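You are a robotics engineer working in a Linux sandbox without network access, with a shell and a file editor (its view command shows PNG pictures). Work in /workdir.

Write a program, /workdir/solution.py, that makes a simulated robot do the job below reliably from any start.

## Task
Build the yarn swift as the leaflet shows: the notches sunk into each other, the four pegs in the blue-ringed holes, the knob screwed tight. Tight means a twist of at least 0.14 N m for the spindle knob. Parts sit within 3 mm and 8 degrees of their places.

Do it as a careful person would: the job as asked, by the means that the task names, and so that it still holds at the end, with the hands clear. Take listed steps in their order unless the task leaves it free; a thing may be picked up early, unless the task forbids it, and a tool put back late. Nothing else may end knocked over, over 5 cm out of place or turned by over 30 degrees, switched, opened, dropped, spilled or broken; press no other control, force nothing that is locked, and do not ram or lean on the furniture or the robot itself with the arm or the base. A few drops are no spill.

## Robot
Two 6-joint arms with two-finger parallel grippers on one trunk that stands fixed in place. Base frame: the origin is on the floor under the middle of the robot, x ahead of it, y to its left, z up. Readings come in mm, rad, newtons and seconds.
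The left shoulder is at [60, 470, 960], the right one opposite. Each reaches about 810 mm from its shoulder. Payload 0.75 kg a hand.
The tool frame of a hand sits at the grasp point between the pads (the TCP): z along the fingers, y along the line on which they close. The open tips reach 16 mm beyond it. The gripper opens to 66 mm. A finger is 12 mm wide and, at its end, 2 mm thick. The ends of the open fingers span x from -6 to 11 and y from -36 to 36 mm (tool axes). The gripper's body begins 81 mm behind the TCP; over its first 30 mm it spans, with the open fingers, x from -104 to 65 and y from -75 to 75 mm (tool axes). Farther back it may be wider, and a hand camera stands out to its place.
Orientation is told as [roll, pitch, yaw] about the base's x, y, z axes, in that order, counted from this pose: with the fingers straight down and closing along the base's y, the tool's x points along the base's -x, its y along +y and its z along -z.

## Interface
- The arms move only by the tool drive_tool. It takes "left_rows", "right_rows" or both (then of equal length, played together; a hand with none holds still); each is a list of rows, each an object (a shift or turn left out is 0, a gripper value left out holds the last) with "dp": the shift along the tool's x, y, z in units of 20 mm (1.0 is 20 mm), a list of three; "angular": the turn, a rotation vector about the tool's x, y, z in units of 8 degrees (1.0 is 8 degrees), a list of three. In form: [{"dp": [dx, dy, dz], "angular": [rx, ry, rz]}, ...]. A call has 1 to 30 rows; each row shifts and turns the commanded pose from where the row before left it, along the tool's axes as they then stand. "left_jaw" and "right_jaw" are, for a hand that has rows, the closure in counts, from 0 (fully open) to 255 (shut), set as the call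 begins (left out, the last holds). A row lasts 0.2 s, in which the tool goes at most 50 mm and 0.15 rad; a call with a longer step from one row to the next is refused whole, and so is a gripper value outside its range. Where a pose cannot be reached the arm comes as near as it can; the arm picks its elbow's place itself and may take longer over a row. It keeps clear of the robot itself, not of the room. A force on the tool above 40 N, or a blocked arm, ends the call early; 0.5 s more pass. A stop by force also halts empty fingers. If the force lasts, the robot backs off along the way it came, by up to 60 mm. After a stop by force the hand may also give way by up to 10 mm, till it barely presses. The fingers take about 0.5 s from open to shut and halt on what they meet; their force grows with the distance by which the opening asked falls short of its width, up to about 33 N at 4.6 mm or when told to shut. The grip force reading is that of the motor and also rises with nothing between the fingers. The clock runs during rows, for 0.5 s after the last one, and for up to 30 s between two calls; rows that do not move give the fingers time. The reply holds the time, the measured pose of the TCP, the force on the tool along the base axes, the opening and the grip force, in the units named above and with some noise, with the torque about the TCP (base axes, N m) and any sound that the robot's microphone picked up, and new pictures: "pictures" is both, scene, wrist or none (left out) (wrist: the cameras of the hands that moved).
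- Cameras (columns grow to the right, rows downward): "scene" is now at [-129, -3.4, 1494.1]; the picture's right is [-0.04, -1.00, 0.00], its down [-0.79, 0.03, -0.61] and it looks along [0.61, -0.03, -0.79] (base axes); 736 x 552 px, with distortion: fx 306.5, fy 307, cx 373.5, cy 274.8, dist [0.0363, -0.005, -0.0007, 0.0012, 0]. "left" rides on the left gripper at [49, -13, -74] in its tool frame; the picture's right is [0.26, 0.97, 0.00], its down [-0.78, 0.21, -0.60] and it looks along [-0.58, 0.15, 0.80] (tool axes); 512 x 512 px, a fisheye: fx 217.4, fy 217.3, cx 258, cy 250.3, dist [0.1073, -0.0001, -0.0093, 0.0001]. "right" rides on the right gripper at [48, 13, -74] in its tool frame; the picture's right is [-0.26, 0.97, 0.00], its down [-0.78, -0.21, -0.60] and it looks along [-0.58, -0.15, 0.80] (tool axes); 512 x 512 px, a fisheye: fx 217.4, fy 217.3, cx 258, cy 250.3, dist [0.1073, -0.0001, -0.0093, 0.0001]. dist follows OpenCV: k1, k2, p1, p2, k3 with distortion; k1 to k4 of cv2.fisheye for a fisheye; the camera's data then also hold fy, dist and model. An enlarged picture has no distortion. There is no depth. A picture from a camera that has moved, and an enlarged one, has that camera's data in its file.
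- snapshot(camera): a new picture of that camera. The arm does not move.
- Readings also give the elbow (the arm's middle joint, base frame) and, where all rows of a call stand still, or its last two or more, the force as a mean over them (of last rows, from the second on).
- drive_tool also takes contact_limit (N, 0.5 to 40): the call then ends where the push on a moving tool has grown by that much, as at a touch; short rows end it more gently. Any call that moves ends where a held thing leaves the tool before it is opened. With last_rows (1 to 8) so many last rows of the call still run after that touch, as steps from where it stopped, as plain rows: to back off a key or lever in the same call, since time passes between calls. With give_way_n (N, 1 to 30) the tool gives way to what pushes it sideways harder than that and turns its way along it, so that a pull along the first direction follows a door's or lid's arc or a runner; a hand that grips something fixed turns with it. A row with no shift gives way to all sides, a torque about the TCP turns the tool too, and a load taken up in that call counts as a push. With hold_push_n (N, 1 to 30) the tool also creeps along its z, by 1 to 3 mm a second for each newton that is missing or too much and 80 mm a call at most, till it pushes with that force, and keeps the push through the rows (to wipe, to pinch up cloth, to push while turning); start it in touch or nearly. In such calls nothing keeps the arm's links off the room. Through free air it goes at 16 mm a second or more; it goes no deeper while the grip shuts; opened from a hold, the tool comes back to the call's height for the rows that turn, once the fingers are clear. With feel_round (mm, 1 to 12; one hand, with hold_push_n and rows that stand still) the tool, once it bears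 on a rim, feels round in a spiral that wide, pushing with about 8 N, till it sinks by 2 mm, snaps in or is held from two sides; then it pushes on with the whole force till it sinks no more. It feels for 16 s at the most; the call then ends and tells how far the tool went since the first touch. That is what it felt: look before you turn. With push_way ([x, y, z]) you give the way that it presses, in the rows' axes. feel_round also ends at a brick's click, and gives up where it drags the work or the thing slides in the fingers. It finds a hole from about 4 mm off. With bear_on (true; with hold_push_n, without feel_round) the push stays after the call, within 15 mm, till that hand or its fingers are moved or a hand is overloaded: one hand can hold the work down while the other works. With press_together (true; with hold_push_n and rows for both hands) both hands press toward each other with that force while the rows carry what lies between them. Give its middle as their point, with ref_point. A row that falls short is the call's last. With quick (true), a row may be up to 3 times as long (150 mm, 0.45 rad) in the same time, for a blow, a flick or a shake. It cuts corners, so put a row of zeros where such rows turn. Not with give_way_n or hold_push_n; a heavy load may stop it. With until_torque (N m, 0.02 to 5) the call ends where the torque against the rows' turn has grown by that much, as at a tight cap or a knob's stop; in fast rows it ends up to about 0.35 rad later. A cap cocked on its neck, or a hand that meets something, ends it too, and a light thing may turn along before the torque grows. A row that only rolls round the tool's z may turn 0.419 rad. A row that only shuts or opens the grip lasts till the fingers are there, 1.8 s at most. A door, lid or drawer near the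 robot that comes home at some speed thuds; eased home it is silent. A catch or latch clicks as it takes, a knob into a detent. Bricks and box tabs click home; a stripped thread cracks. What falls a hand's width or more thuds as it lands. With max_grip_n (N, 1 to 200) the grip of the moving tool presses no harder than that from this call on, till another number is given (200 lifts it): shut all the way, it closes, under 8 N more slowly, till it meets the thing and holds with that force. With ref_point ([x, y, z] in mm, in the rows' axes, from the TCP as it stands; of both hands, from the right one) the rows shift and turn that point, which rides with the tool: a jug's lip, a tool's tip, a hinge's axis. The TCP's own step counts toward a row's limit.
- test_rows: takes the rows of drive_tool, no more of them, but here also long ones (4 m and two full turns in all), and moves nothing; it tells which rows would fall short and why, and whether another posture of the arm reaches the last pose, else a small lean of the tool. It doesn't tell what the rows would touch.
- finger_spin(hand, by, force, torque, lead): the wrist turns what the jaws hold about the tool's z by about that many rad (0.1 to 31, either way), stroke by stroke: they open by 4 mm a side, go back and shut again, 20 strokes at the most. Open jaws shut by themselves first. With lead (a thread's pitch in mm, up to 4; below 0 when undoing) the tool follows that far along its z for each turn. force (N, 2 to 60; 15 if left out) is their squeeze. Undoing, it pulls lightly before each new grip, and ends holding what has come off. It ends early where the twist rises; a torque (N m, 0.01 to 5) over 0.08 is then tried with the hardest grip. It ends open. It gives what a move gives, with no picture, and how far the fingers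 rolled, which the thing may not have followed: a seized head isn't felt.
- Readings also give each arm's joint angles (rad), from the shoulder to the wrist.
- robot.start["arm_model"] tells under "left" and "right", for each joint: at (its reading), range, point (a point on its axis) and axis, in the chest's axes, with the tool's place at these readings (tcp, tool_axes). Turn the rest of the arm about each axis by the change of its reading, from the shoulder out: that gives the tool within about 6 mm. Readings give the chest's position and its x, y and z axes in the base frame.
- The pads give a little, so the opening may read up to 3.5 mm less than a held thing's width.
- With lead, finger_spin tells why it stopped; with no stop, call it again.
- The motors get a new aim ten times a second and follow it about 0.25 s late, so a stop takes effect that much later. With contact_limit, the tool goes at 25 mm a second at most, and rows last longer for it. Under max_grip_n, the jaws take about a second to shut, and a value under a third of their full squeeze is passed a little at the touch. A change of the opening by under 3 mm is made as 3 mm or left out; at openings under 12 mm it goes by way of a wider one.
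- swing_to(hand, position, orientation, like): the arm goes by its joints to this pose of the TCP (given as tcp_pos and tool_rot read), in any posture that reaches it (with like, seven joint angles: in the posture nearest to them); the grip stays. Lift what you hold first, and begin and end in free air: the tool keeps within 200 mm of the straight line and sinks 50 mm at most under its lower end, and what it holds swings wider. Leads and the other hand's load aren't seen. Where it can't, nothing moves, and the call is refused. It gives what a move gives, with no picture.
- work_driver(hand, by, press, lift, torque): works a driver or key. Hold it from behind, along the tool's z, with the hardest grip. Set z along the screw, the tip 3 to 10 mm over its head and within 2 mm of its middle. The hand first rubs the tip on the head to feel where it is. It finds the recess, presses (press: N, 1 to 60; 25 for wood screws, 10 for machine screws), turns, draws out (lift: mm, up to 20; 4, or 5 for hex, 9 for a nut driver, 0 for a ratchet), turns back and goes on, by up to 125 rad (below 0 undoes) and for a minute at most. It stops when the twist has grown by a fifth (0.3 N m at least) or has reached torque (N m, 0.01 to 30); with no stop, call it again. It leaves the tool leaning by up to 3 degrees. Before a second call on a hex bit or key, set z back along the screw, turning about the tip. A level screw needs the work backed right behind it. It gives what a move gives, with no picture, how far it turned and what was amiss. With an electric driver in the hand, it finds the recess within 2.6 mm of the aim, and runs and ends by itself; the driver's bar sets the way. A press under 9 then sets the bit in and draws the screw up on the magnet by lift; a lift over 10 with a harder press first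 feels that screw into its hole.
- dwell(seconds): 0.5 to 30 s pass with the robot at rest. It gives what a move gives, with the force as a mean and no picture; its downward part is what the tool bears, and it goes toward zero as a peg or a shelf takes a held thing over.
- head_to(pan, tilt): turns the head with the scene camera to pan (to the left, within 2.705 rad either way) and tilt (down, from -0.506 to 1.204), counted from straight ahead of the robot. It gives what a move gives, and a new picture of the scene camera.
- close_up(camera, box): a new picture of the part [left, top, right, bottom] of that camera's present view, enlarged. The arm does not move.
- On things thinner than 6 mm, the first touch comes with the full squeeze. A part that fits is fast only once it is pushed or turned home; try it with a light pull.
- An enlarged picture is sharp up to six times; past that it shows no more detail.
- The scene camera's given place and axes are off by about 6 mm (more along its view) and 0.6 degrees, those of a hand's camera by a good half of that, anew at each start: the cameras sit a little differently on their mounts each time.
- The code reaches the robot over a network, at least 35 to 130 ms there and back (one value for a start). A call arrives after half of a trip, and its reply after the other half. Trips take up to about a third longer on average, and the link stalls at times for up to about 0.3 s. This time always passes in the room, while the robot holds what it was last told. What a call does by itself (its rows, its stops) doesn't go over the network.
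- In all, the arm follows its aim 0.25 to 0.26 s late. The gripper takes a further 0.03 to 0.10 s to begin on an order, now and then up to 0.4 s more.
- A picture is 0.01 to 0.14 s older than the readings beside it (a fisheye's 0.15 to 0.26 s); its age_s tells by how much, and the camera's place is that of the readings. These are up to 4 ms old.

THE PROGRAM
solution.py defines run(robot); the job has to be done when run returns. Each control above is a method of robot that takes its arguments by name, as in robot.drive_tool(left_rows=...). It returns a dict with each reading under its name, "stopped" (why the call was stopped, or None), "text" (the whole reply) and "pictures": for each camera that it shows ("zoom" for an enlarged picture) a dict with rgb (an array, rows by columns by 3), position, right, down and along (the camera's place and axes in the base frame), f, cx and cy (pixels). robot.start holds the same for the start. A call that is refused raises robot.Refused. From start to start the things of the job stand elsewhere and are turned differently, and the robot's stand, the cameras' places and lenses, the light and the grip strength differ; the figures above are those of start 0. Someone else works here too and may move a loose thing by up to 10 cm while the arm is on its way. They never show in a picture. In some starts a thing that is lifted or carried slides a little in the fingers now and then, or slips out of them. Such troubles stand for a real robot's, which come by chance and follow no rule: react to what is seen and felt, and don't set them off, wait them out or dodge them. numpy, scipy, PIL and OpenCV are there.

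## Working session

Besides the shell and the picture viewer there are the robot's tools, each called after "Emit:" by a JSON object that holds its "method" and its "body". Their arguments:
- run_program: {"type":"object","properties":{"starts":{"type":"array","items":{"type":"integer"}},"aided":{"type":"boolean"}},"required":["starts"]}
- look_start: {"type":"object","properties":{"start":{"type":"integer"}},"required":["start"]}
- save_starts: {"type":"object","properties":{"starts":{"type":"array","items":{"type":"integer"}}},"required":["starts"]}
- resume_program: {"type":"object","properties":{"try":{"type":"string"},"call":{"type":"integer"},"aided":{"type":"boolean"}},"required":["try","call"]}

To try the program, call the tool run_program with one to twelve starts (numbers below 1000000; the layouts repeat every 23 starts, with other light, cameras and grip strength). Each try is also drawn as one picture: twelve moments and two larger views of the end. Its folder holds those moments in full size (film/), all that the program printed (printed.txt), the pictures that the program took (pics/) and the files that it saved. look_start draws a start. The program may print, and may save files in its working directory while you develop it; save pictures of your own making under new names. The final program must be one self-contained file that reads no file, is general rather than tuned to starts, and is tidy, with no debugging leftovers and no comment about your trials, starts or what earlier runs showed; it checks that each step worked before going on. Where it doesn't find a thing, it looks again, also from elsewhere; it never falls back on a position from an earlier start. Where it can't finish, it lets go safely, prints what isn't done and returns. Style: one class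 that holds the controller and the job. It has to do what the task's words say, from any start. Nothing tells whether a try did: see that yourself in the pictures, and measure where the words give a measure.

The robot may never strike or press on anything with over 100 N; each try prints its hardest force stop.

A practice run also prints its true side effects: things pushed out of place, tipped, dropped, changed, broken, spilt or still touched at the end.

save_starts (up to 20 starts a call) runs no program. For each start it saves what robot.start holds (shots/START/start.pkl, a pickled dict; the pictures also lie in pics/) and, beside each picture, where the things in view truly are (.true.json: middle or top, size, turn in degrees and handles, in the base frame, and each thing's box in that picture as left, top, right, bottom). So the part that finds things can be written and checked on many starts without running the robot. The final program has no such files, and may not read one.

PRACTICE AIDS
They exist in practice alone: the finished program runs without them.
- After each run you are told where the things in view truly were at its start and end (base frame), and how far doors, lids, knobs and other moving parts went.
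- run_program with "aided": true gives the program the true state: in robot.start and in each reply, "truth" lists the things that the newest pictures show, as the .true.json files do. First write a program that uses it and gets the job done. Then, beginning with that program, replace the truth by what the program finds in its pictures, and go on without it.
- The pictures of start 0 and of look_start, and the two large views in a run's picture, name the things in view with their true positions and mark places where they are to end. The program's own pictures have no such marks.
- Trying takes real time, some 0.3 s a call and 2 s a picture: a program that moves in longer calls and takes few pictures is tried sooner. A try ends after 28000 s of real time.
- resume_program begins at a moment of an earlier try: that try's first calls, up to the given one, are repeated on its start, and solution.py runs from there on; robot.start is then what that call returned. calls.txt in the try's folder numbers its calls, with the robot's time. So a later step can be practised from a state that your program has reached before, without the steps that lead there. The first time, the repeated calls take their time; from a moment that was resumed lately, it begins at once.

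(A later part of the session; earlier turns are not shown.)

```bash
cd /workdir && cat src/e_job.py
```

```text
# ---------------------------------------------------------------- the job

MEETING = (380, 0, 1030)
STROKE = 1.5 * np.pi
SNUG, TIGHT = 0.1, 0.24
PATIENCE = 8

# Where to aim, try after try, when a part catches: x and y at a hole, the yaw in degrees at a notch.
PROBES = [(0, 0, 0), (0, 0, 0), (1.5, 0, 0.8), (-1.5, 0, -0.8), (0, 1.5, 0), (0, -1.5, 1.5), (0, 0, -1.5),
          (2, 2, 0.5), (-2, -2, -0.5), (-2, 2, 2.2), (2, -2, -2.2), (0, 0, 0)]

# From where the left hand looks over the table: x, y, heading and lean in degrees. The right hand mirrors it.
VIEWPOINTS = [(430, 330, -20, 0), (400, 140, -100, 0), (480, 250, -20, 25), (400, 430, 70, 0)]
CORNER_VIEWPOINTS = [(330, 40, -175, 10), (330, 330, -160, 10), (560, 420, 0, 25), (500, 90, -40, 25)]


def lookout(arm, x, y, heading, lean):
    sign = SIDES[arm.side]
    return tool_pose((x, sign * y, 940), sign * heading * DEG, lean * DEG)


class Setback(Exception):
    """A step has not worked; it may be tried again after a new look at the table."""


class SwiftBuilder:
    """Keeps a model of the table true to the pictures, and moves the arms to build the swift."""

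    def __init__(self, robot):
        self.robot = robot
        self.arms = [make_arm(robot.start, side) for side in SIDES]
        self.parts = kit()
        self.foot, self.block = self.parts['long foot'], self.parts['block']
        self.missing, self.unsure, self.done, self.homes = set(self.parts), set(), set(), {}
        self.head = frame('head')
        self.stand = frame('stand', [box('unknown', -300, 182, -640, 640, 780, 837)])
        self.leaflet = frame('leaflet', [box('unknown', 0, 200, -205, 205, 0, 60),
                                         box('unknown', 15, 190, -205, 205, 60, 140),
                                         box('unknown', 40, 160, -205, 205, 140, 270)])
        self.leaflet.pose = flat(2000, 0, TABLE)
        self.table = self.site = None
        self.note(robot.start)

    # ------------------------------------------------------------ moving

    def note(self, reply):
        for arm in self.arms:
            arm.joints, arm.gap = solve(arm, read_pose(reply, arm.side)), reply[arm.side + '_finger_gap']
            arm.hand.pose = true_pose(arm, arm.joints)
            swing, lift, bend = arm.joints[:3]
            arm.forearm.pose = flat(*chain(arm, arm.joints)[2][2], swing) @ rigid(turn=(0, lift + bend, 0))
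            for blade, sign in zip(arm.fingers, (1, -1)):
                blade.pose = rigid((0, sign * arm.gap / 2, 0))
        return reply

    def lead(self, arm, commands, gap=None, **options):
        """Sends the arm through these joint commands. Tells whether it was stopped."""
        poses = [chain(arm, arm.command)[0]]
        for command in commands:
            only_rolls = np.abs(command - arm.command)[:5].max() < 1e-9
            poses += between(poses[-1], chain(arm, command)[0], 45, 0.4 if only_rolls else 0.14)
            arm.command = command
        rows = rows_through(poses) + [{}] * (2 if gap is None else 4)
        if gap is not None:
            options[arm.side + '_jaw'] = int(np.clip((FULL_GAP - gap) * 255 / FULL_GAP, 0, 255))
            arm.shut = gap == 0
        for first in range(0, len(rows), 30):
            reply = self.note(self.robot.drive_tool(**{arm.side + '_rows': rows[first:first + 30]}, **options))
            fell_short = 'out of reach' in reply['text']
            if reply['stopped'] or fell_short:
                self.anchor(arm)
                break
        if arm.held and arm.gap < arm.held_gap - 5:
            part, arm.held = arm.held, None
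            part.parent, part.pose = arm.source
            self.missing.add(part.name)
            raise Setback(f'the {part.name} has slipped out of the fingers')
        if fell_short:
            raise Setback(f'the {arm.side} hand has fallen short of its aim')
        return bool(reply['stopped'])

    def anchor(self, arm):
        """Tells the arm by numbers to stay where it is, so that all later rows start from a known command."""
        arm.command = command_for(arm, arm.joints, 0)
        pose = chain(arm, arm.command)[0]
        angles = Rotation.from_matrix(pose[:3, :3] @ TOOL_DOWN).as_euler('xyz')
        self.note(self.robot.swing_to(hand=arm.side, position=pose[:3, 3].tolist(), orientation=angles.tolist()))
        arm.lag_doubt[:, 0, 0] += 0.005 ** 2

    def drive(self, arm, path, gap=None, free=True):
        """Leads the arm through these joint readings, allowing for its droop and its joints' friction."""
        before, last, way, commands = arm.joints, arm.joints, np.zeros(6), []
        for joints in path:
            moves = np.abs(joints - last) > 0.001
            way, last = np.where(moves, np.sign(joints - last), way), np.where(moves, joints, last)
            commands.append(command_for(arm, joints, way))
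        if self.lead(arm, commands, gap):
            raise Setback(f'the {arm.side} hand was stopped on its way')
        if free:
            learn_lags(arm, before, way)

    def move(self, arm, goal, step=15.0, free=True):
        """A straight move of the tool to a true pose; free tells that it is not meant to touch anything."""
        self.drive(arm, [readings_for(arm, pose) for pose in between(arm.hand.pose, goal, step)], free=free)

    def rise(self, arm, height, **options):
        self.move(arm, moved(arm.hand.pose, height * UP), **options)

    def settle(self, arm, goal, point=PINCH, tolerance=1.3):
        """Repeats a move till this point of the tool is where the goal puts it."""
        for _ in range(3):
            miss = (carry(arm.hand.pose, point) - carry(goal, point)) * (1, 1, 0.5)
            if np.linalg.norm(miss) < tolerance and np.linalg.norm(turn_of(inverse(goal) @ arm.hand.pose)) < 0.02:
                break
            self.move(arm, goal)

    def set_gap(self, arm, gap):
        self.lead(arm, [], gap)

    def things(self, *but):
        """The parts whose places are known, without these and what they carry."""
        but += tuple(self.parts[name] for name in self.missing)
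        return [part for part in self.parts.values() if not any(carries(node, part) for node in but)]

    def holder(self, part):
        return next((arm for arm in self.arms if arm.held is part), None)

    def is_holding(self):
        return any(arm.held for arm in self.arms)

    def other(self, arm):
        return self.arms[arm is self.arms[0]]

    def clearance(self, arm, poses, gap):
        """How much room the whole arm and what it holds have at each of these tool poses."""
        balls = finger_balls(gap)
        if arm.held:
            balls = np.vstack([balls, spread_balls(arm.held.pose[None], part_balls(arm.held))[0]])
        balls = np.hstack([spread_balls(poses, balls), arm_balls(arm, poses)])
        distance = room(balls, self.things(arm.hand) + [self.stand, self.leaflet])
        return np.minimum(np.minimum(distance, (balls[..., 2] - balls[..., 3]).min(1) - TABLE), self.apart(arm, balls))

    def apart(self, arm, balls):
        """How far each set of balls keeps from the other arm, less a margin."""
        other = self.other(arm)
        pose = other.hand.pose[None]
        least = np.full(balls.shape[:2], np.inf)
        for *centre, radius in np.hstack([arm_balls(other, pose), spread_balls(pose, finger_balls(other.gap))])[0]:
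            least = np.minimum(least, np.linalg.norm(balls[..., :3] - centre, axis=2) - balls[..., 3] - radius)
        return least.min(1) - 10

    def travel(self, arm, goal, gap=None):
        """Takes the tool to a pose in free air, by the lowest way that keeps clear of everything."""
        start, widest, best = arm.hand.pose, max(arm.gap, gap or 0), (-np.inf, None)
        low = min(start[2, 3], goal[2, 3])
        for height in low + np.array([0, 25, 50, 75, 100, 130, 160, 200, 250, 300]):
            raised = [moved(pose, max(height - pose[2, 3], 0) * UP) for pose in (start, goal)]
            ends = [np.clip(readings_for(arm, pose), arm.lowest, arm.highest) for pose in raised]
            path = [readings_for(arm, pose) for pose in between(start, raised[0], 20)]
            path += list(np.linspace(*ends, int(np.max(np.abs(ends[1] - ends[0]) / JOINT_PACE)) + 2))
            path += [readings_for(arm, pose) for pose in between(raised[1], goal, 20)]
            path = np.clip(path, arm.lowest, arm.highest)
            poses = np.array([true_pose(arm, joints) for joints in path])
            distance = self.clearance(arm, poses, widest)
            away = [np.linalg.norm(poses[:, :2, 3] - end[:2, 3], axis=1) + 150 * np.abs(path - joints)[:, 3:].max(1)
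                    for end, joints in zip((start, goal), ends)]
            wanted = np.minimum(np.minimum(distance[0] + 0.4 * away[0], distance[-1] + 0.4 * away[1]) - 4, 20)
            spare = np.min(distance - wanted)
            best = max(best, (spare, path), key=lambda option: option[0])
            if spare >= 0:
                break
        if best[0] < -12 or np.linalg.norm(poses[-1, :3, 3] - goal[:3, 3]) > 20:
            raise Setback(f'there is no free way for the {arm.side} hand')
        self.drive(arm, best[1], gap)

    def way_out(self, pose, gap, part=None):
        """The way, per mm of height, by which the fingers leave a pose, with a part if given: straight up unless
        the stand or the swift overhangs them."""
        balls = spread_balls(pose[None], finger_balls(gap))[0]
        balls = np.vstack([balls, balls_of(part)[0]]) if part else balls
        above = [self.stand] + [body for body in self.things() if body.name in ('lower arm', 'upper arm') and body.name in self.done]

        def clear(way):
            shifts = np.array([rigid(min(height, 20) * (way - UP) + height * UP) for height in range(20, 130, 10)])
            return room(spread_balls(shifts, balls), above, 14).min()

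        ways = [UP + slant * unit(pose[:3, 0] * (1, 1, 0)) for slant in (0, 0.6, -0.6, 1.2, -1.2, 2, -2)]
        return max(ways, key=lambda way: clear(way) - 4 * np.linalg.norm(way))

    def park(self, arm):
        goal = tool_pose((230, SIDES[arm.side] * 660, 1000), SIDES[arm.side] * 45 * DEG)
        if np.linalg.norm(arm.hand.pose[:3, 3] - goal[:3, 3]) > 40 and not arm.held:
            self.travel(arm, goal)

    # ------------------------------------------------------------ seeing

    def scenery(self):
        hands = [node for arm in self.arms for node in arm.fingers + [arm.hand, arm.forearm]]
        return self.things() + [self.stand, self.leaflet] + hands

    def play(self, part):
        """How far a part may have gone since it was last seen, as a covariance in its own axes."""
        if self.holder(part):
            return doubt_of(2, 2, 0.04, 0.04 if is_bar(part) else 0.001)
        if part.parent is None:
            return sliding(part, 2)
        return doubt_of(0.3, 0.2, 0.005, {'lower arm': 0.05, 'upper arm': 0.01, 'short foot': 0.01}.get(part.name, 0))

    def scene_picture(self):
        for arm in self.arms:
            self.park(arm)
        wide = self.note(self.robot.head_to(pan=0, tilt=0.9))['pictures']['scene']
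        tiles = []
        for span in ((-780, -230), (-270, 270), (230, 780)):
            corners = [(x, y, z) for x, z in ((210, TABLE), (780, TABLE + 60)) for y in span]
            pixels = project(wide, carry(inverse(given_pose(wide)), corners))[0]
            edges = np.clip(np.r_[pixels.min(0), pixels.max(0)], 0, wide['rgb'].shape[1::-1] * 2)
            tiles.append(self.robot.close_up(camera='scene', box=edges.round().tolist())['pictures']['zoom'])
        if self.table is None:
            self.head.pose = given_pose(wide)
        return develop(stitch(tiles), self.head)

    def snapshot(self, arm):
        return develop(self.robot.snapshot(camera=arm.side)['pictures'][arm.side], arm.camera)

    def find_table(self, picture):
        """The table's outline and the place of the leaflet."""
        look, seen, green = plan_view(picture, TABLE)
        self.table = cv2.convexHull(GRID[largest(green)][:, :2].astype(np.float32))
        paper = seen & ~green & (likeness(look, 'nylon') > 0.3) & self.on_table(GRID) & (GRID[..., 0] > 450)
        paper = largest(cv2.morphologyEx(paper.astype(np.uint8), cv2.MORPH_OPEN, np.ones((5, 5))))
        columns = np.flatnonzero(paper.any(0))
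        if len(columns) * CELL < 200:
            return
        front = GRID[paper.argmax(0)[columns], columns]
        lines = [(slope, np.median(front[:, 0] - slope * front[:, 1])) for slope in np.arange(-0.7, 0.7, 0.01)]
        slope, x = min(lines, key=lambda line: np.minimum(np.abs(front[:, 0] - np.polyval(line, front[:, 1])), 10).sum())
        y = np.mean(np.percentile(front[np.abs(front[:, 0] - x - slope * front[:, 1]) < 8, 1], (0, 100)))
        self.leaflet.pose = flat(x + slope * y, y, TABLE, -np.arctan(slope))

    def on_table(self, points, margin=0.0):
        corners = self.table[:, 0].astype(float)
        inward = unit(np.roll(corners, -1, 0) - corners)[:, ::-1] * (-1, 1)
        return (np.asarray(points)[..., :2] @ inward.T - (inward * corners).sum(1)).min(-1) > margin

    def locate(self, picture, part):
        """Fits a part, with all it carries, to a picture, starting near its place in the model.

        Returns the share of its borders that were found, and how many were expected."""
        bodies, is_long = self.scenery(), (part.high - part.low).max() > 100
        if self.holder(part):
            slides = spread(rigid(PINCH), (14, 2), 0, (14, 2), 0, (0.4, 0.04), 0)
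            poses, doubt = [slide @ rigid(-PINCH) @ part.pose for slide in slides], self.play(part)
        elif part.parent is None:
            level = flat(*part.pose[:3, 3], yaw_of(part.pose) if is_bar(part) else 0)
            slides = spread(level, (45 if is_bar(part) else 9, 3), (9, 3), 0, 0, 0, (0.05, 0.025) if is_long else 0)
            poses, doubt = [slide @ inverse(level) @ part.pose for slide in slides], sliding(part, 6)
        elif part.name == 'lower arm' and part.name in self.done:
            poses, doubt = spread(part.pose, 0, 0, 0, 0, 0, (1.56, 0.02)), self.play(part)
        else:
            poses = spread(part.pose, 0, 0, (21, 1.5), 0, 0, (0.6, 0.03) if is_bar(part) else 0)
            doubt = doubt_of(1, 3, 0.03, 0.03 * is_bar(part))
        starts, fits = [part.pose] if carries(self.foot, part.parent) else [], []
        search(picture, bodies, part, poses)
        for part.pose in starts + [part.pose]:
            tally = fit([picture], bodies, [(part, doubt)], (6, 3, 2))[0]
            count, found = sum(tally[body.name] for body in self.things() if carries(part, body))
            fits.append((found / max(count, 40 if is_long and part.parent is None else 15), count, part.pose))
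        share, count, part.pose = max(fits, key=lambda option: option[0])
        return share, count

    def places_for(self, picture, part):
        """Where a missing part may be, by the picture's colours: (score, parent, pose)."""
        places = [(0.7, part.parent, part.pose)] if part.pose[2, 3] or part.parent else []
        if part.name == self.next_step() and part.name in SEATS:
            places.append((0.7, self.parts[SEATS[part.name][0]], SEATS[part.name][1]))
        eye = world(picture['camera'])[:3, 3]
        for rest, (length, width, height) in rests_of(part)[:None if self.done else 1]:
            look, seen, _ = plan_view(picture, TABLE + height / 2)
            chance = likeness(look, list(LOOKS)[part.solids[0].material]) * seen
            chance *= picture['camera'] is not self.head or self.on_table(GRID, -10)
            cells = chance > 0.1
            chance[cells] *= trace(self.scenery(), eye, unit(GRID[cells] + (TABLE + height / 2) * UP - eye))[2] < 0
            count = 2 if part is self.foot or is_stick(part) else 12 if tilt_of(rest) > 1 and not is_bar(part) else 1
            yaws = np.arange(count) * 2 * np.pi / count
            for score, place in patches(chance, length, width, 3):
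                for level in (place @ flat(0, 0, TABLE, yaw) for yaw in yaws):
                    places.append((score, None, level @ rest))
                    raised = perch(level, length, eye, self.things())
                    if raised[2, 3] > TABLE + 4 and tilt_of(raised) < 0.45:
                        places.append((score - 0.05, None, raised @ rest))
        return places

    def seek(self, picture):
        """Looks for the missing parts all over a picture."""
        for name in [name for name in SEEK_ORDER if name in self.missing]:
            part = self.parts[name]
            if part.parent is not None and part.parent.name in self.missing or self.block.name in self.missing and is_stick(part):
                continue
            best = (0.0, part.parent, part.pose)
            places = self.places_for(picture, part)
            self.missing.remove(name)
            for score, part.parent, part.pose in places:
                match = self.locate(picture, part)[0]
                if match > 0.6 and room(balls_of(part), [self.leaflet])[0] > -12:
                    best = max(best, (match + score - 0.2 * (tilt_of(part.pose) > 1), part.parent, part.pose),
                               key=lambda option: option[0])
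            score, part.parent, part.pose = best
            if not score:
                self.missing.add(name)
            elif self.done and is_bar(part) and part.parent is None:
                self.unsure.add(name)
            elif part is self.block and self.parts['post'].parent is None and 'post' in self.missing:
                self.find_sticks(picture)
                return self.seek(picture)

    def find_sticks(self, picture):
        """Finds which holes of the block hold the pegs and the post."""
        holes = [flat(k * BLOCK_PITCH, 0, 8) for k in range(-2, 3)]
        shafts = np.array([carry(self.block.pose @ hole, np.outer(np.arange(30, 90, 5), UP)) for hole in holes])
        look = looks_of(sample(picture['balanced'], project(picture, carry(inverse(world(picture['camera'])), shafts))[0]))
        red = likeness(look, 'red').mean(1).argmax()
        for stick, hole in zip(filter(is_stick, self.parts.values()), [holes.pop(red)] + holes):
            stick.parent, stick.pose = self.block, hole
            self.missing.discard(stick.name)

    def survey(self):
        """Checks with the scene camera that every part is where the model has it, and looks for those that are not."""
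        picture = self.scene_picture()
        if self.table is None:
            self.find_table(picture)
            self.seek(picture)
        if 'lower arm' in self.done and self.foot.name not in self.missing:
            self.follow_turns(picture)
        free = [(part, sliding(part, 8) if part.parent is None else self.play(part)) for part in self.things()]
        priors = [part.pose for part, _ in free]
        tally = fit([picture], self.scenery(), [(self.head, doubt_of(5, 7, 0.01, 0.01))] + free, (6, 3, 2, 2))[0]
        for (part, _), prior in zip(free, priors):
            count, found = tally[part.name]
            if found < 0.55 * count - 4 and not self.holder(part):
                part.pose = prior
                if part.parent is None or is_stick(part):
                    self.missing.add(part.name)
        self.seek(picture)
        return picture

    def follow_turns(self, picture):
        """Finds how far the feet and the mounted arms have each turned about the spindle."""
        cross, before = self.parts['lower arm'], self.foot.pose
        attach(cross, None)
        search(picture, self.scenery(), self.foot, spread(before, (6, 3), (6, 3), 0, 0, 0, (0.75, 0.025)))
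        if self.locate(picture, self.foot)[0] < 0.6 or np.linalg.norm((self.foot.pose - before)[:3, 3]) > 20:
            self.foot.pose = before
        before = flat(*SEATS[cross.name][1][:3, 3], yaw_of(cross.pose) - yaw_of(self.foot.pose))
        cross.parent, cross.pose = self.foot, before
        found = self.locate(picture, cross)[0] > 0.5
        cross.pose = flat(0, 0, before[2, 3], yaw_of(cross.pose)) if found else before

    def look(self, arm, loose=None, picture=None):
        """Fits the hand and the parts to a picture of its camera and learns the arm's errors from it.

        loose is a part that may have moved more than usual. Returns, per part, the share of its borders found."""
        picture = picture or self.snapshot(arm)
        keep = np.r_[np.ones(24), np.full(6, error_terms(arm, arm.joints)[4])]
        arm.errors, arm.seen_at = arm.errors * keep.reshape(5, 6), arm.joints
        arm.doubt = arm.doubt * np.outer(keep, keep) + np.diag((1.03 - keep ** 2) * (np.arange(30) >= 24)
                                                              * ERROR_SIGMAS.ravel() ** 2)
        arm.hand.pose = expected = true_pose(arm, arm.joints)
        slopes, bodies = error_slopes(arm), self.scenery()
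        doubt = slopes @ arm.doubt @ slopes.T
        free = [(arm.hand, doubt)] + [(part, sliding(part, 4.5) if part is loose else self.play(part))
                                      for part in self.things()]
        priors = [arm.hold if node is arm.held else node.pose for node, _ in free]
        if np.trace(doubt[3:, 3:]) > 0.03 ** 2:
            turns = spread(np.eye(4), 0, 0, 0, (0.18, 0.02), (0.18, 0.02), (0.15, 0.03))
            search(picture, bodies, arm.hand, [expected @ arm.camera.pose @ turn @ inverse(arm.camera.pose)
                                               for turn in turns], 4)
        tally, covariance = fit([picture], bodies, free, (14, 7, 3, 2), priors)
        shares = {name: found / max(count, 10) for name, (count, found) in tally.items()}
        count, found = sum((tally[part.name] for part in self.things(arm.hand)), np.zeros(2))
        agrees = found > 0.5 * count + 10
        for (node, _), prior in zip(free[1:], priors[1:]):
            unseen = shares[node.name] < 0.4 and not any(child.parent is node for child in self.things())
            if unseen or not (agrees or node is arm.held):
                node.pose = prior
        if agrees:
            gain = arm.doubt @ slopes.T @ np.linalg.inv(doubt)
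            arm.errors = arm.errors + (gain @ twist_of(inverse(expected) @ arm.hand.pose)).reshape(5, 6)
            arm.doubt = arm.doubt - gain @ (doubt - covariance[:6, :6]) @ gain.T
        arm.hand.pose = true_pose(arm, arm.joints)
        if arm.held:
            self.follow_slide(arm, picture, shares[arm.held.name])
        return shares

    def follow_slide(self, arm, picture, share):
        """Takes the held part's place in the fingers anew if it has slid."""
        part, options = arm.held, [(share - 0.04, arm.held.pose)]
        for sunk in range(-6, 15, 2) if is_stick(part) else ():
            part.pose = arm.hold @ flat(0, 0, -sunk)
            count, found = fit([picture], self.scenery(), [(part, self.play(part))], (4, 2))[0][part.name]
            swerve = min(np.hypot(*(inverse(arm.hold) @ part.pose)[:2, 3]), 3)
            options.append((found / max(count, 10) - 0.015 * swerve - 0.01 * bool(sunk), part.pose))
        share, fitted = max(options, key=lambda option: option[0])
        part.pose = fitted
        if share < 0.56 and self.locate(picture, part)[0] < max(share + 0.18, 0.5):
            part.pose = fitted
        slide = twist_of(inverse(rigid(PINCH)) @ part.pose @ inverse(arm.hold) @ rigid(PINCH))
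        if np.linalg.norm(slide / (2.5, 2.5, 2.5, 0.045, 0.045, 0.045)) > 1:
            arm.hold = part.pose

    def watch(self, arm, part):
        """A look at a part that may have been pushed a little. Returns the picture and the share of its borders found."""
        picture, root = self.snapshot(arm), lineage(part)[-1]
        shares = self.look(arm, root, picture)
        if root is self.foot and 'lower arm' in self.done and min(shares[root.name], shares.get(part.name, 0)) < 0.45:
            self.follow_turns(picture)
            shares = self.look(arm, root, picture)
        return picture, shares.get(part.name, 0)

    def look_at(self, arm, part):
        """A look that has to show this part."""
        picture, share = self.watch(arm, part)
        if share < 0.45:
            if is_stick(part) and self.locate(picture, part)[0] > 0.6:
                return
            if part.parent is None and part is not self.foot:
                self.missing.add(part.name)
                self.seek(picture)
            raise Setback(f'the {part.name} is not where it was')

    def view_from(self, arm, pose):
        self.park(self.other(arm))
        self.travel(arm, pose, FULL_GAP)
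        return self.snapshot(arm)

    def look_for_missing(self):
        """Looks with the hands' cameras for the parts that the scene camera does not find."""
        for arm, viewpoint in itertools.product(self.arms, CORNER_VIEWPOINTS + VIEWPOINTS):
            if self.missing and not self.is_holding():
                picture = self.view_from(arm, lookout(arm, *viewpoint))
                self.look(arm, picture=picture)
                self.seek(picture)

    def inspect(self, bar):
        """Looks closely at a bar that may have fallen, to learn on which side it lies."""
        place, options = bar.pose, []
        across = unit(np.cross(UP, place[:3, 0]))
        views = np.array([tool_pose(carry(place, bar.top / 2 * UP), heading * DEG, lean * DEG) @ flat(0, 0, -distance)
                          for heading in range(0, 360, 20) for lean in (20, 40) for distance in (100, 170)])
        cost = np.array([self.effort(arm, views, None, FULL_GAP) for arm in self.arms])
        hand, view = np.unravel_index((cost + views[:, 2, 3] / 70 + 2 * np.abs(views[:, :3, 1] @ across)).argmin(), cost.shape)
        arm = self.arms[hand]
        picture = self.view_from(arm, views[view])
        self.missing.add(bar.name)
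        self.look(arm, picture=picture)
        self.missing.remove(bar.name)
        for quarters, aside in itertools.product(range(4), (0, -14, 14)):
            pose = place @ rolled(bar, quarters)
            lift = (np.abs(pose[2, 1:3]) - np.abs(place[2, 1:3])) @ (width_of(bar), bar.top) / 2
            if bar is not self.foot or pose[2, 2] > -0.5:
                bar.pose = moved(pose, aside * across + lift * UP)
                share, count = self.locate(picture, bar)
                options.append(((share - 0.7) * count, bar.pose))
        evidence, pose = max(options, key=lambda option: option[0])
        bar.pose = pose if evidence > 0 else place
        self.unsure.discard(bar.name)

    def calibrate(self, arm):
        """Learns how the camera sits on the hand and how the arm errs."""
        mount = doubt_of(4, 4, 0.005, 0.005)
        for viewpoint in VIEWPOINTS:
            picture, before = self.view_from(arm, lookout(arm, *viewpoint)), arm.camera.pose
            if np.trace(mount) > 9:
                search(picture, arm.fingers, arm.camera,
                       [moved(arm.mount, shift) for shift in itertools.product(np.arange(-12, 13, 1.5), repeat=3)])
            tally, covariance = fit([picture], arm.fingers, [(arm.camera, mount)], (5, 3, 2), [before])
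            if tally['finger'][1] > 0.6 * tally['finger'][0]:
                mount = covariance
            else:
                arm.camera.pose = before
            self.look(arm, picture=picture)

    def sits(self, picture, part, slack):
        """Whether a part is seen on its seat; if so the model puts it right there, else where it is seen."""
        seat = part.pose
        share, count = self.locate(picture, part)
        off = inverse(seat) @ part.pose
        if count < 15 or share > 0.45 and off[2, 3] < slack and tilt_of(off) < 6 * DEG:
            part.pose = flat(*seat[:3, 3], yaw_of(part.pose if part.name == 'lower arm' and count >= 15 else seat))
            return True
        if share <= 0.45:
            part.pose = seat
        return False
```

```bash
cd /workdir && sed -n 1,300p src/f_job.py
```

```text
    # ------------------------------------------------------------ planning

    def effort(self, arm, poses, part, gap):
        """How awkward and how cramped each tool pose is while the hand takes or leaves this part."""
        _, first, copies = np.unique(poses.round(3).reshape(-1, 16) + 0.0, return_index=True, return_inverse=True, axis=0)
        poses = poses[first]
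        cost = strain(arm, poses)
        rows = np.flatnonzero(np.isfinite(cost))
        if len(rows):
            bodies = self.things(part, arm.hand) + [self.stand, self.leaflet]
            hand = arm_balls(arm, poses[rows])
            distance = np.minimum(room(hand, bodies), (hand[..., 2] - hand[..., 3]).min(1) - TABLE)
            cost[rows] += crowding(distance - 3, 20)
            cost[rows] += crowding(room(spread_balls(poses[rows], finger_balls(gap)), bodies, 10) + 1.5, 10)
        return cost[copies.ravel()]

    def grips_for(self, arm, part, to_mount):
        """The grips in which this hand can take a part where it lies, and what each costs."""
        grips, cost = grips_of(part, to_mount, world(part)[2, :3])
        poses = world(part) @ grips
        cost += self.effort(arm, poses, part, span_of(part, grips[0]) + 9) + crowding(room(arm_balls(arm, poses), [part]), 10)
        return grips[np.isfinite(cost)], cost[np.isfinite(cost)]

    def easiest_grip(self, part, to_mount=False):
        plans = [SimpleNamespace(cost=cost, arm=arm, grip=grip)
                 for arm in self.arms for grip, cost in zip(*self.grips_for(arm, part, to_mount))]
        return min(plans, key=lambda plan: plan.cost, default=SimpleNamespace(cost=np.inf))

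    def plan(self, part, seat, to_mount=False):
        """The best hand and grip for taking a part to a seat, with the turn of the seat that suits."""
        best, turns, holder = SimpleNamespace(cost=np.inf), turns_of(part), self.holder(part)
        for arm in [holder] if holder else self.arms:
            grips, cost = (inverse(part.pose)[None], np.zeros(1)) if holder else self.grips_for(arm, part, to_mount)
            if not len(grips):
                continue
            poses = moved((seat @ turns @ grips[:, None]).reshape(-1, 4, 4), to_mount * drop_of(part) * UP)
            total = cost[:, None] + self.effort(arm, poses, part, width_of(part) + 6).reshape(len(grips), -1)
            total = with_twist(total) if is_peg(part) else total
            g, t = np.unravel_index(total.argmin(), total.shape)
            if total[g, t] < best.cost:
                best = SimpleNamespace(cost=total[g, t], arm=arm, grip=grips[g], turn=turns[t])
        return best

    def hardship(self, arm, places):
        """How badly each of these places of the held part suits the arm."""
        poses = moved(places @ inverse(arm.held.pose), (drop_of(arm.held) + 3) * UP)
        if arm.held.name == 'knob':
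            return np.abs(solve(arm, poses)[:, 5] + STROKE / 2)
        return np.minimum(self.effort(arm, poses, arm.held, arm.gap + 6), 50) + np.minimum(strain(arm, poses), 500)

    def best_turn(self, arm, seat):
        turns = turns_of(arm.held)
        cost = self.hardship(arm, seat @ turns)
        return turns[(with_twist(cost) if is_peg(arm.held) else cost).argmin()]

    def loose_parts(self):
        return self.things(self.foot, self.block, *(arm.hand for arm in self.arms))

    def reach_cost(self, part, seats):
        """Roughly how hard each of these seats is to reach; a change of hands on the way counts against it."""
        grips, cost = (values[::1 if is_bar(part) else 8] for values in grips_of(part, True))
        near, far = sorted(self.arms, key=lambda arm: np.linalg.norm(world(part)[:3, 3] - arm.shoulder))
        poses = (seats[:, None] @ grips).reshape(-1, 4, 4)
        near, far = ((strain(arm, poses).reshape(len(seats), -1) + cost).min(1) for arm in (near, far))
        return np.minimum(np.minimum(near, far + 18), 25)

    def choose_site(self):
        """Where the long foot should lie: on the table, in reach of both hands, with little to clear away."""
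        sites = flats(np.arange(320, 480, 12), np.arange(-130, 131, 20), np.arange(24) * 15 * DEG)
        sites = np.concatenate([[self.foot.pose], sites])
        cost = np.r_[0, np.full(len(sites) - 1, 2.0)]
        feet, crown = spread_balls(sites, FEET), spread_balls(sites, CROWN)
        cost += 1.5 * (~self.on_table(feet, 18)).sum(1) + 20 * (~self.on_table(feet, -15)).any(1)
        cost += crowding(room(crown, [self.stand], 60) - 12, 40)
        fixed = [part for part in self.things() if carries(self.block, part)] + [self.leaflet]
        cost += crowding(room(feet, fixed, 60) - 12, 40) + crowding(room(crown, fixed, 100) - 25, 70)
        for name in ('peg 1', 'peg 2', 'peg 3', 'peg 4', 'post'):
            cost += (np.maximum(290 - (sites @ place_of(name))[:, 0, 3], 0) / 20) ** 2
        sites, cost = sites[cost < cost.min() + 15], cost[cost < cost.min() + 15]
        for name in SEATS:
            cost += self.reach_cost(self.parts[name], sites @ place_of(name))
        for part in self.loose_parts():
            cost += in_the_way(part, sites) * (3.0 if is_bar(part) else 2.0)
        options, post = [], self.parts['post']
        for k in np.argsort(cost)[:150]:
            if options and cost[k] > min(options)[0]:
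                break
            self.site = sites[k]
            aside = {part.name for part in self.loose_parts() if in_the_way(part, sites[[k]])[0]}
            self.missing |= aside
            moving = 0 if np.array_equal(sites[k], self.foot.pose) else min(self.plan(self.foot, sites[k]).cost / 2, 6)
            options.append((cost[k] + moving + min(self.onward_cost(post, world(post)), 25), k))
            self.missing -= aside
        return sites[min(options)[1]]

    def choose_spot(self, part):
        """A plan to a free spot on the table, clear of the site, from which a part can go on to its seat."""
        spots = flats(np.arange(270, 600, 22), np.arange(-594, 600, 22), np.arange(12) * 15 * DEG if is_bar(part) else [0])
        if part is self.foot:
            spots = np.concatenate([spots, spots @ flat(0, 0, 0, np.pi)])
        balls = spread_balls(spots, part_balls(part))
        keep = self.on_table(balls, 25).all(1) & (balls[..., 0].min(1) > 250)
        spots, balls = spots[keep], balls[keep]
        cost = crowding(room(balls, self.things(part) + [self.leaflet], 60) - 20, 35)
        if part is not self.foot:
            swift = frame('swift', [rod('unknown', 125 if part.name in ('short foot', 'spacer') else 165, 0, 20),
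                                    box('unknown', 0, 200, -18, 18, 0, 20)])
            swift.pose = self.site
            cost += crowding(room(balls, [swift], 60) - 15, 30)
        cost += np.linalg.norm(spots[:, :2, 3] - world(part)[:2, 3], axis=1) / 400
        far = [np.linalg.norm(spots[:, :2, 3] - arm.shoulder[:2], axis=1) for arm in self.arms]
        best = SimpleNamespace(cost=np.inf)
        for reach in (np.min(far, 0), np.max(far, 0) - 60):
            ranking = cost + (np.maximum(reach - 520, 0) / 45) ** 2
            for _ in range(7):
                k = ranking.argmin()
                if not np.isfinite(ranking[k]):
                    break
                alike = np.linalg.norm(spots[:, :2, 3] - spots[k, :2, 3], axis=1) < 70
                ranking[alike & (np.abs(spots[:, :2, 0] @ spots[k, :2, 0]) > 0.9)] = np.inf
                option = self.plan(part, spots[k])
                if option.cost + cost[k] < best.cost:
                    option.cost += cost[k] + min(self.onward_cost(part, spots[k]), 12)
                    if option.cost < best.cost:
                        best, best.spot = option, spots[k] @ option.turn
        return best

    def onward_cost(self, part, spot):
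        """How hard it will be, when its turn has come, to take a part from this spot to its place in the swift."""
        poses = {name: self.site @ place_of(name) for name in STEPS[1:STEPS.index(part.name)]} | {part.name: spot}
        present = self.parts
        self.parts = present | {name: SimpleNamespace(**dict(vars(present[name]), pose=pose, parent=None))
                                for name, pose in poses.items()}
        cost = self.plan(self.parts[part.name], self.site @ place_of(part.name), part is not self.foot).cost
        self.parts = present
        return cost

    def choose_peg(self, part, seat):
        """Lets that peg bear this name which is easiest to take to the seat."""
        pegs = [peg for peg in self.things() if is_peg(peg) and peg.parent is self.block]
        if part.parent is self.block and part.name not in self.missing:
            easiest = min(pegs, key=lambda peg: self.plan(peg, seat, True).cost)
            part.pose, part.parent, easiest.pose, easiest.parent = easiest.pose, easiest.parent, part.pose, part.parent

    # ------------------------------------------------------------ handling

    def shut_on(self, arm, part, width):
        self.set_gap(arm, 0)
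        if not width - 5 < arm.gap < width + 2:
            if part.parent is None:
                self.missing.add(part.name)
            raise Setback(f'the fingers missed the {part.name}')

    def grasp(self, part, plan):
        """Shuts the fingers on a part, by the plan's grip. Returns the way by which they came."""
        if not np.isfinite(plan.cost):
            raise Setback(f'no hand can take the {part.name} to its place')
        arm, grip, width = plan.arm, plan.grip, span_of(part, plan.grip)
        self.park(self.other(arm))
        pose, others = world(part) @ grip, self.things(part) + [self.stand, self.leaflet]
        gap = max(width + np.array([9, 13, 18, 24]), key=lambda gap: min(
            room(spread_balls(pose[None], finger_balls(gap)), others)[0], (gap - width) / 2))
        balls = balls_of(part)[0]
        top = pose[2, 3] + 1 if is_bar(part) else (balls[:, 2] + balls[:, 3]).max()
        rise = top - carry(pose, TIPS)[:, 2].min()
        way = self.way_out(pose, gap, part) if part.parent is None else UP
        self.travel(arm, moved(pose, (rise + 25) * way), gap)
        for height in (rise + 6, 0):
            self.look_at(arm, part)
            goal = moved(world(part) @ grip, height * way)
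            self.move(arm, goal, step=8)
            self.settle(arm, goal)
        self.shut_on(arm, part, width)
        return way

    def hold(self, arm, part, grip, source):
        """Notes that the part now goes with this hand, and where it can be put back."""
        attach(part, arm.hand)
        part.pose[1, 3] -= carry(part.pose, carry(grip, PINCH))[1]
        arm.held, arm.held_gap, arm.hold, arm.source = part, arm.gap, part.pose, source

    def take(self, part, plan):
        """Takes a part by the plan's grip, lifts it and sees how it lies in the fingers."""
        if self.holder(part):
            return
        way = self.grasp(part, plan)
        arm, parent = plan.arm, part.parent
        if not self.is_toppled(part):
            self.homes[part.name] = (parent, part.pose)
        self.hold(arm, part, plan.grip, (parent, part.pose))
        if is_peg(part) and carries(self.foot, parent):
            self.twist(arm, world(part))
        self.move(arm, moved(arm.hand.pose, (30 if is_stick(part) else 20) * way), step=8)
        self.look(arm)

    def release(self, arm, parent):
        part, arm.held = arm.held, None
        self.set_gap(arm, arm.gap + 13)
        attach(part, parent)

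    def is_toppled(self, part):
        """Whether a part lies on its side or back, or is held as it was taken from there."""
        return (-1 if self.holder(part) else 1) * part.pose[2, 2] < (0.4 if is_bar(part) else 0.69)

    def hand_over(self, part):
        """Takes up a toppled part and passes it to the other hand, which takes it from its upper side."""
        if not self.holder(part):
            self.take(part, self.easiest_grip(part))
        giver = self.holder(part)
        taker, sign, gap = self.other(giver), SIDES[giver.side], width_of(part) + 24
        offers = np.array([tool_pose(MEETING, -sign * heading * DEG, lean * DEG) @ flat(0, 0, 0, roll * DEG)
                           for heading in (60, 90) for lean in (45, 68, 90) for roll in range(0, 360, 45)])
        grips, cost = grips_of(part, False)
        balls = spread_balls(world(part) @ grips, np.vstack([finger_balls(gap), finger_balls(width_of(part)), HAND_BALLS]))
        cost += crowding(self.apart(taker, balls) + 2, 15)
        poses = (offers[:, None] @ part.pose @ grips).reshape(-1, 4, 4)
        cost = cost + (strain(taker, poses) - 2 * sign * poses[:, 1, 2] + poses[:, 2, 2]).reshape(len(offers), -1)
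        cost += (strain(giver, offers) + 9 * is_bar(part) * np.abs((offers @ part.pose)[:, 2, 0]))[:, None]
        offer, grip = np.unravel_index(cost.argmin(), cost.shape)
        if not np.isfinite(cost.min()):
            self.put_back(giver)
            raise Setback(f'the {part.name} cannot be passed to the other hand')
        self.travel(giver, offers[offer])
        goal = world(part) @ grips[grip]
        self.travel(taker, goal @ flat(0, 0, -60), gap)
        self.move(taker, goal, step=8)
        self.settle(taker, goal)
        self.shut_on(taker, part, width_of(part))
        giver.held = None
        self.hold(taker, part, grips[grip], self.homes.get(part.name, giver.source))
        self.set_gap(giver, giver.gap + 24)
        self.move(giver, giver.hand.pose @ flat(0, 0, -70))
        self.park(giver)

    def set_down(self, arm, spot):
        part = arm.held
        self.travel(arm, moved(spot, 22 * UP) @ inverse(part.pose))
        self.look(arm)
        self.move(arm, moved(spot, 6 * UP) @ inverse(part.pose), step=8)
        self.move(arm, moved(spot, -1.5 * UP) @ inverse(part.pose), step=4, free=False)
        self.release(arm, None)
        part.pose = moved(spot, (part.pose - spot)[:3, 3] * (1, 1, 0))
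        self.rise(arm, 45)
        self.look_at(arm, part)

    def set_aside(self, part):
        plan = self.choose_spot(part)
        self.take(part, plan)
        self.set_down(plan.arm, plan.spot)

    def clear_site(self, margin=0.0, but=None):
        for part in self.loose_parts():
            if part is not but and not is_stick(part) and in_the_way(part, self.site[None], margin)[0]:
                self.set_aside(part)

    def fetch(self, part, seat):
        """Takes a part in a grip that suits its seat, by way of a spot on the table or the other hand if need be."""
        if is_stick(part) and self.is_toppled(part):
            self.hand_over(part)
        for _ in range(5):
            plan, holder = self.plan(part, seat, True), self.holder(part)
            if holder and np.isfinite(plan.cost) and not (part.name == 'knob' and off_axis(part)):
                return holder
            if holder and is_stick(part):
                self.put_back(holder)
            elif holder or self.is_toppled(part) or not is_stick(part) and 9 < plan.cost > self.choose_spot(part).cost:
                self.set_aside(part)
            else:
                self.take(part, plan)
        raise Setback(f'no hand has got a good grip on the {part.name}')

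    def put_back(self, arm):
        parent, pose = arm.source
        if not self.is_toppled(arm.held):
            turns = turns_of(arm.held)
            pose = pose @ turns[self.hardship(arm, world(parent) @ pose @ turns).argmin()]
        if parent is None:
            self.set_down(arm, pose)
        else:
            self.lower(arm, parent, pose, SEATS[arm.held.name][2])
            self.release(arm, parent)
            self.rise(arm, 45)

    def twist(self, arm, place):
        """Turns the held peg in its hole by an eighth of a turn, which wedges it if it is free and frees it if not."""
        part, turns = arm.held, np.array([flat(0, 0, 0, sign * np.pi / 4) for sign in (1, -1)])
        arm.hold = part.pose = part.pose @ inverse(turns[self.hardship(arm, place @ turns).argmin()])
        self.move(arm, place @ inverse(part.pose), free=False)

    def wedge(self, arm, parent, seat):
        """Makes the held peg fast in its hole, and swings the arms by it till they stand as the leaflet shows."""
        sunk, cross = rigid(turn=(0, 3 / seat[0, 3], 0)) @ seat, self.parts['lower arm']
        self.twist(arm, world(parent) @ sunk)
        for _ in range(12):
            seen = carry(inverse(self.foot.pose), world(arm.held)[:3, 3]), (inverse(self.foot.pose) @ world(parent) @ seat)[:3, 3]
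            cross.pose = flat(0, 0, 0, np.arctan2(*seen[0][1::-1]) - np.arctan2(*seen[1][1::-1])) @ cross.pose
            off = wrap(yaw_of(cross.pose) - np.pi / 4, np.pi)
            if abs(off) < 2.5 * DEG:
                break
```

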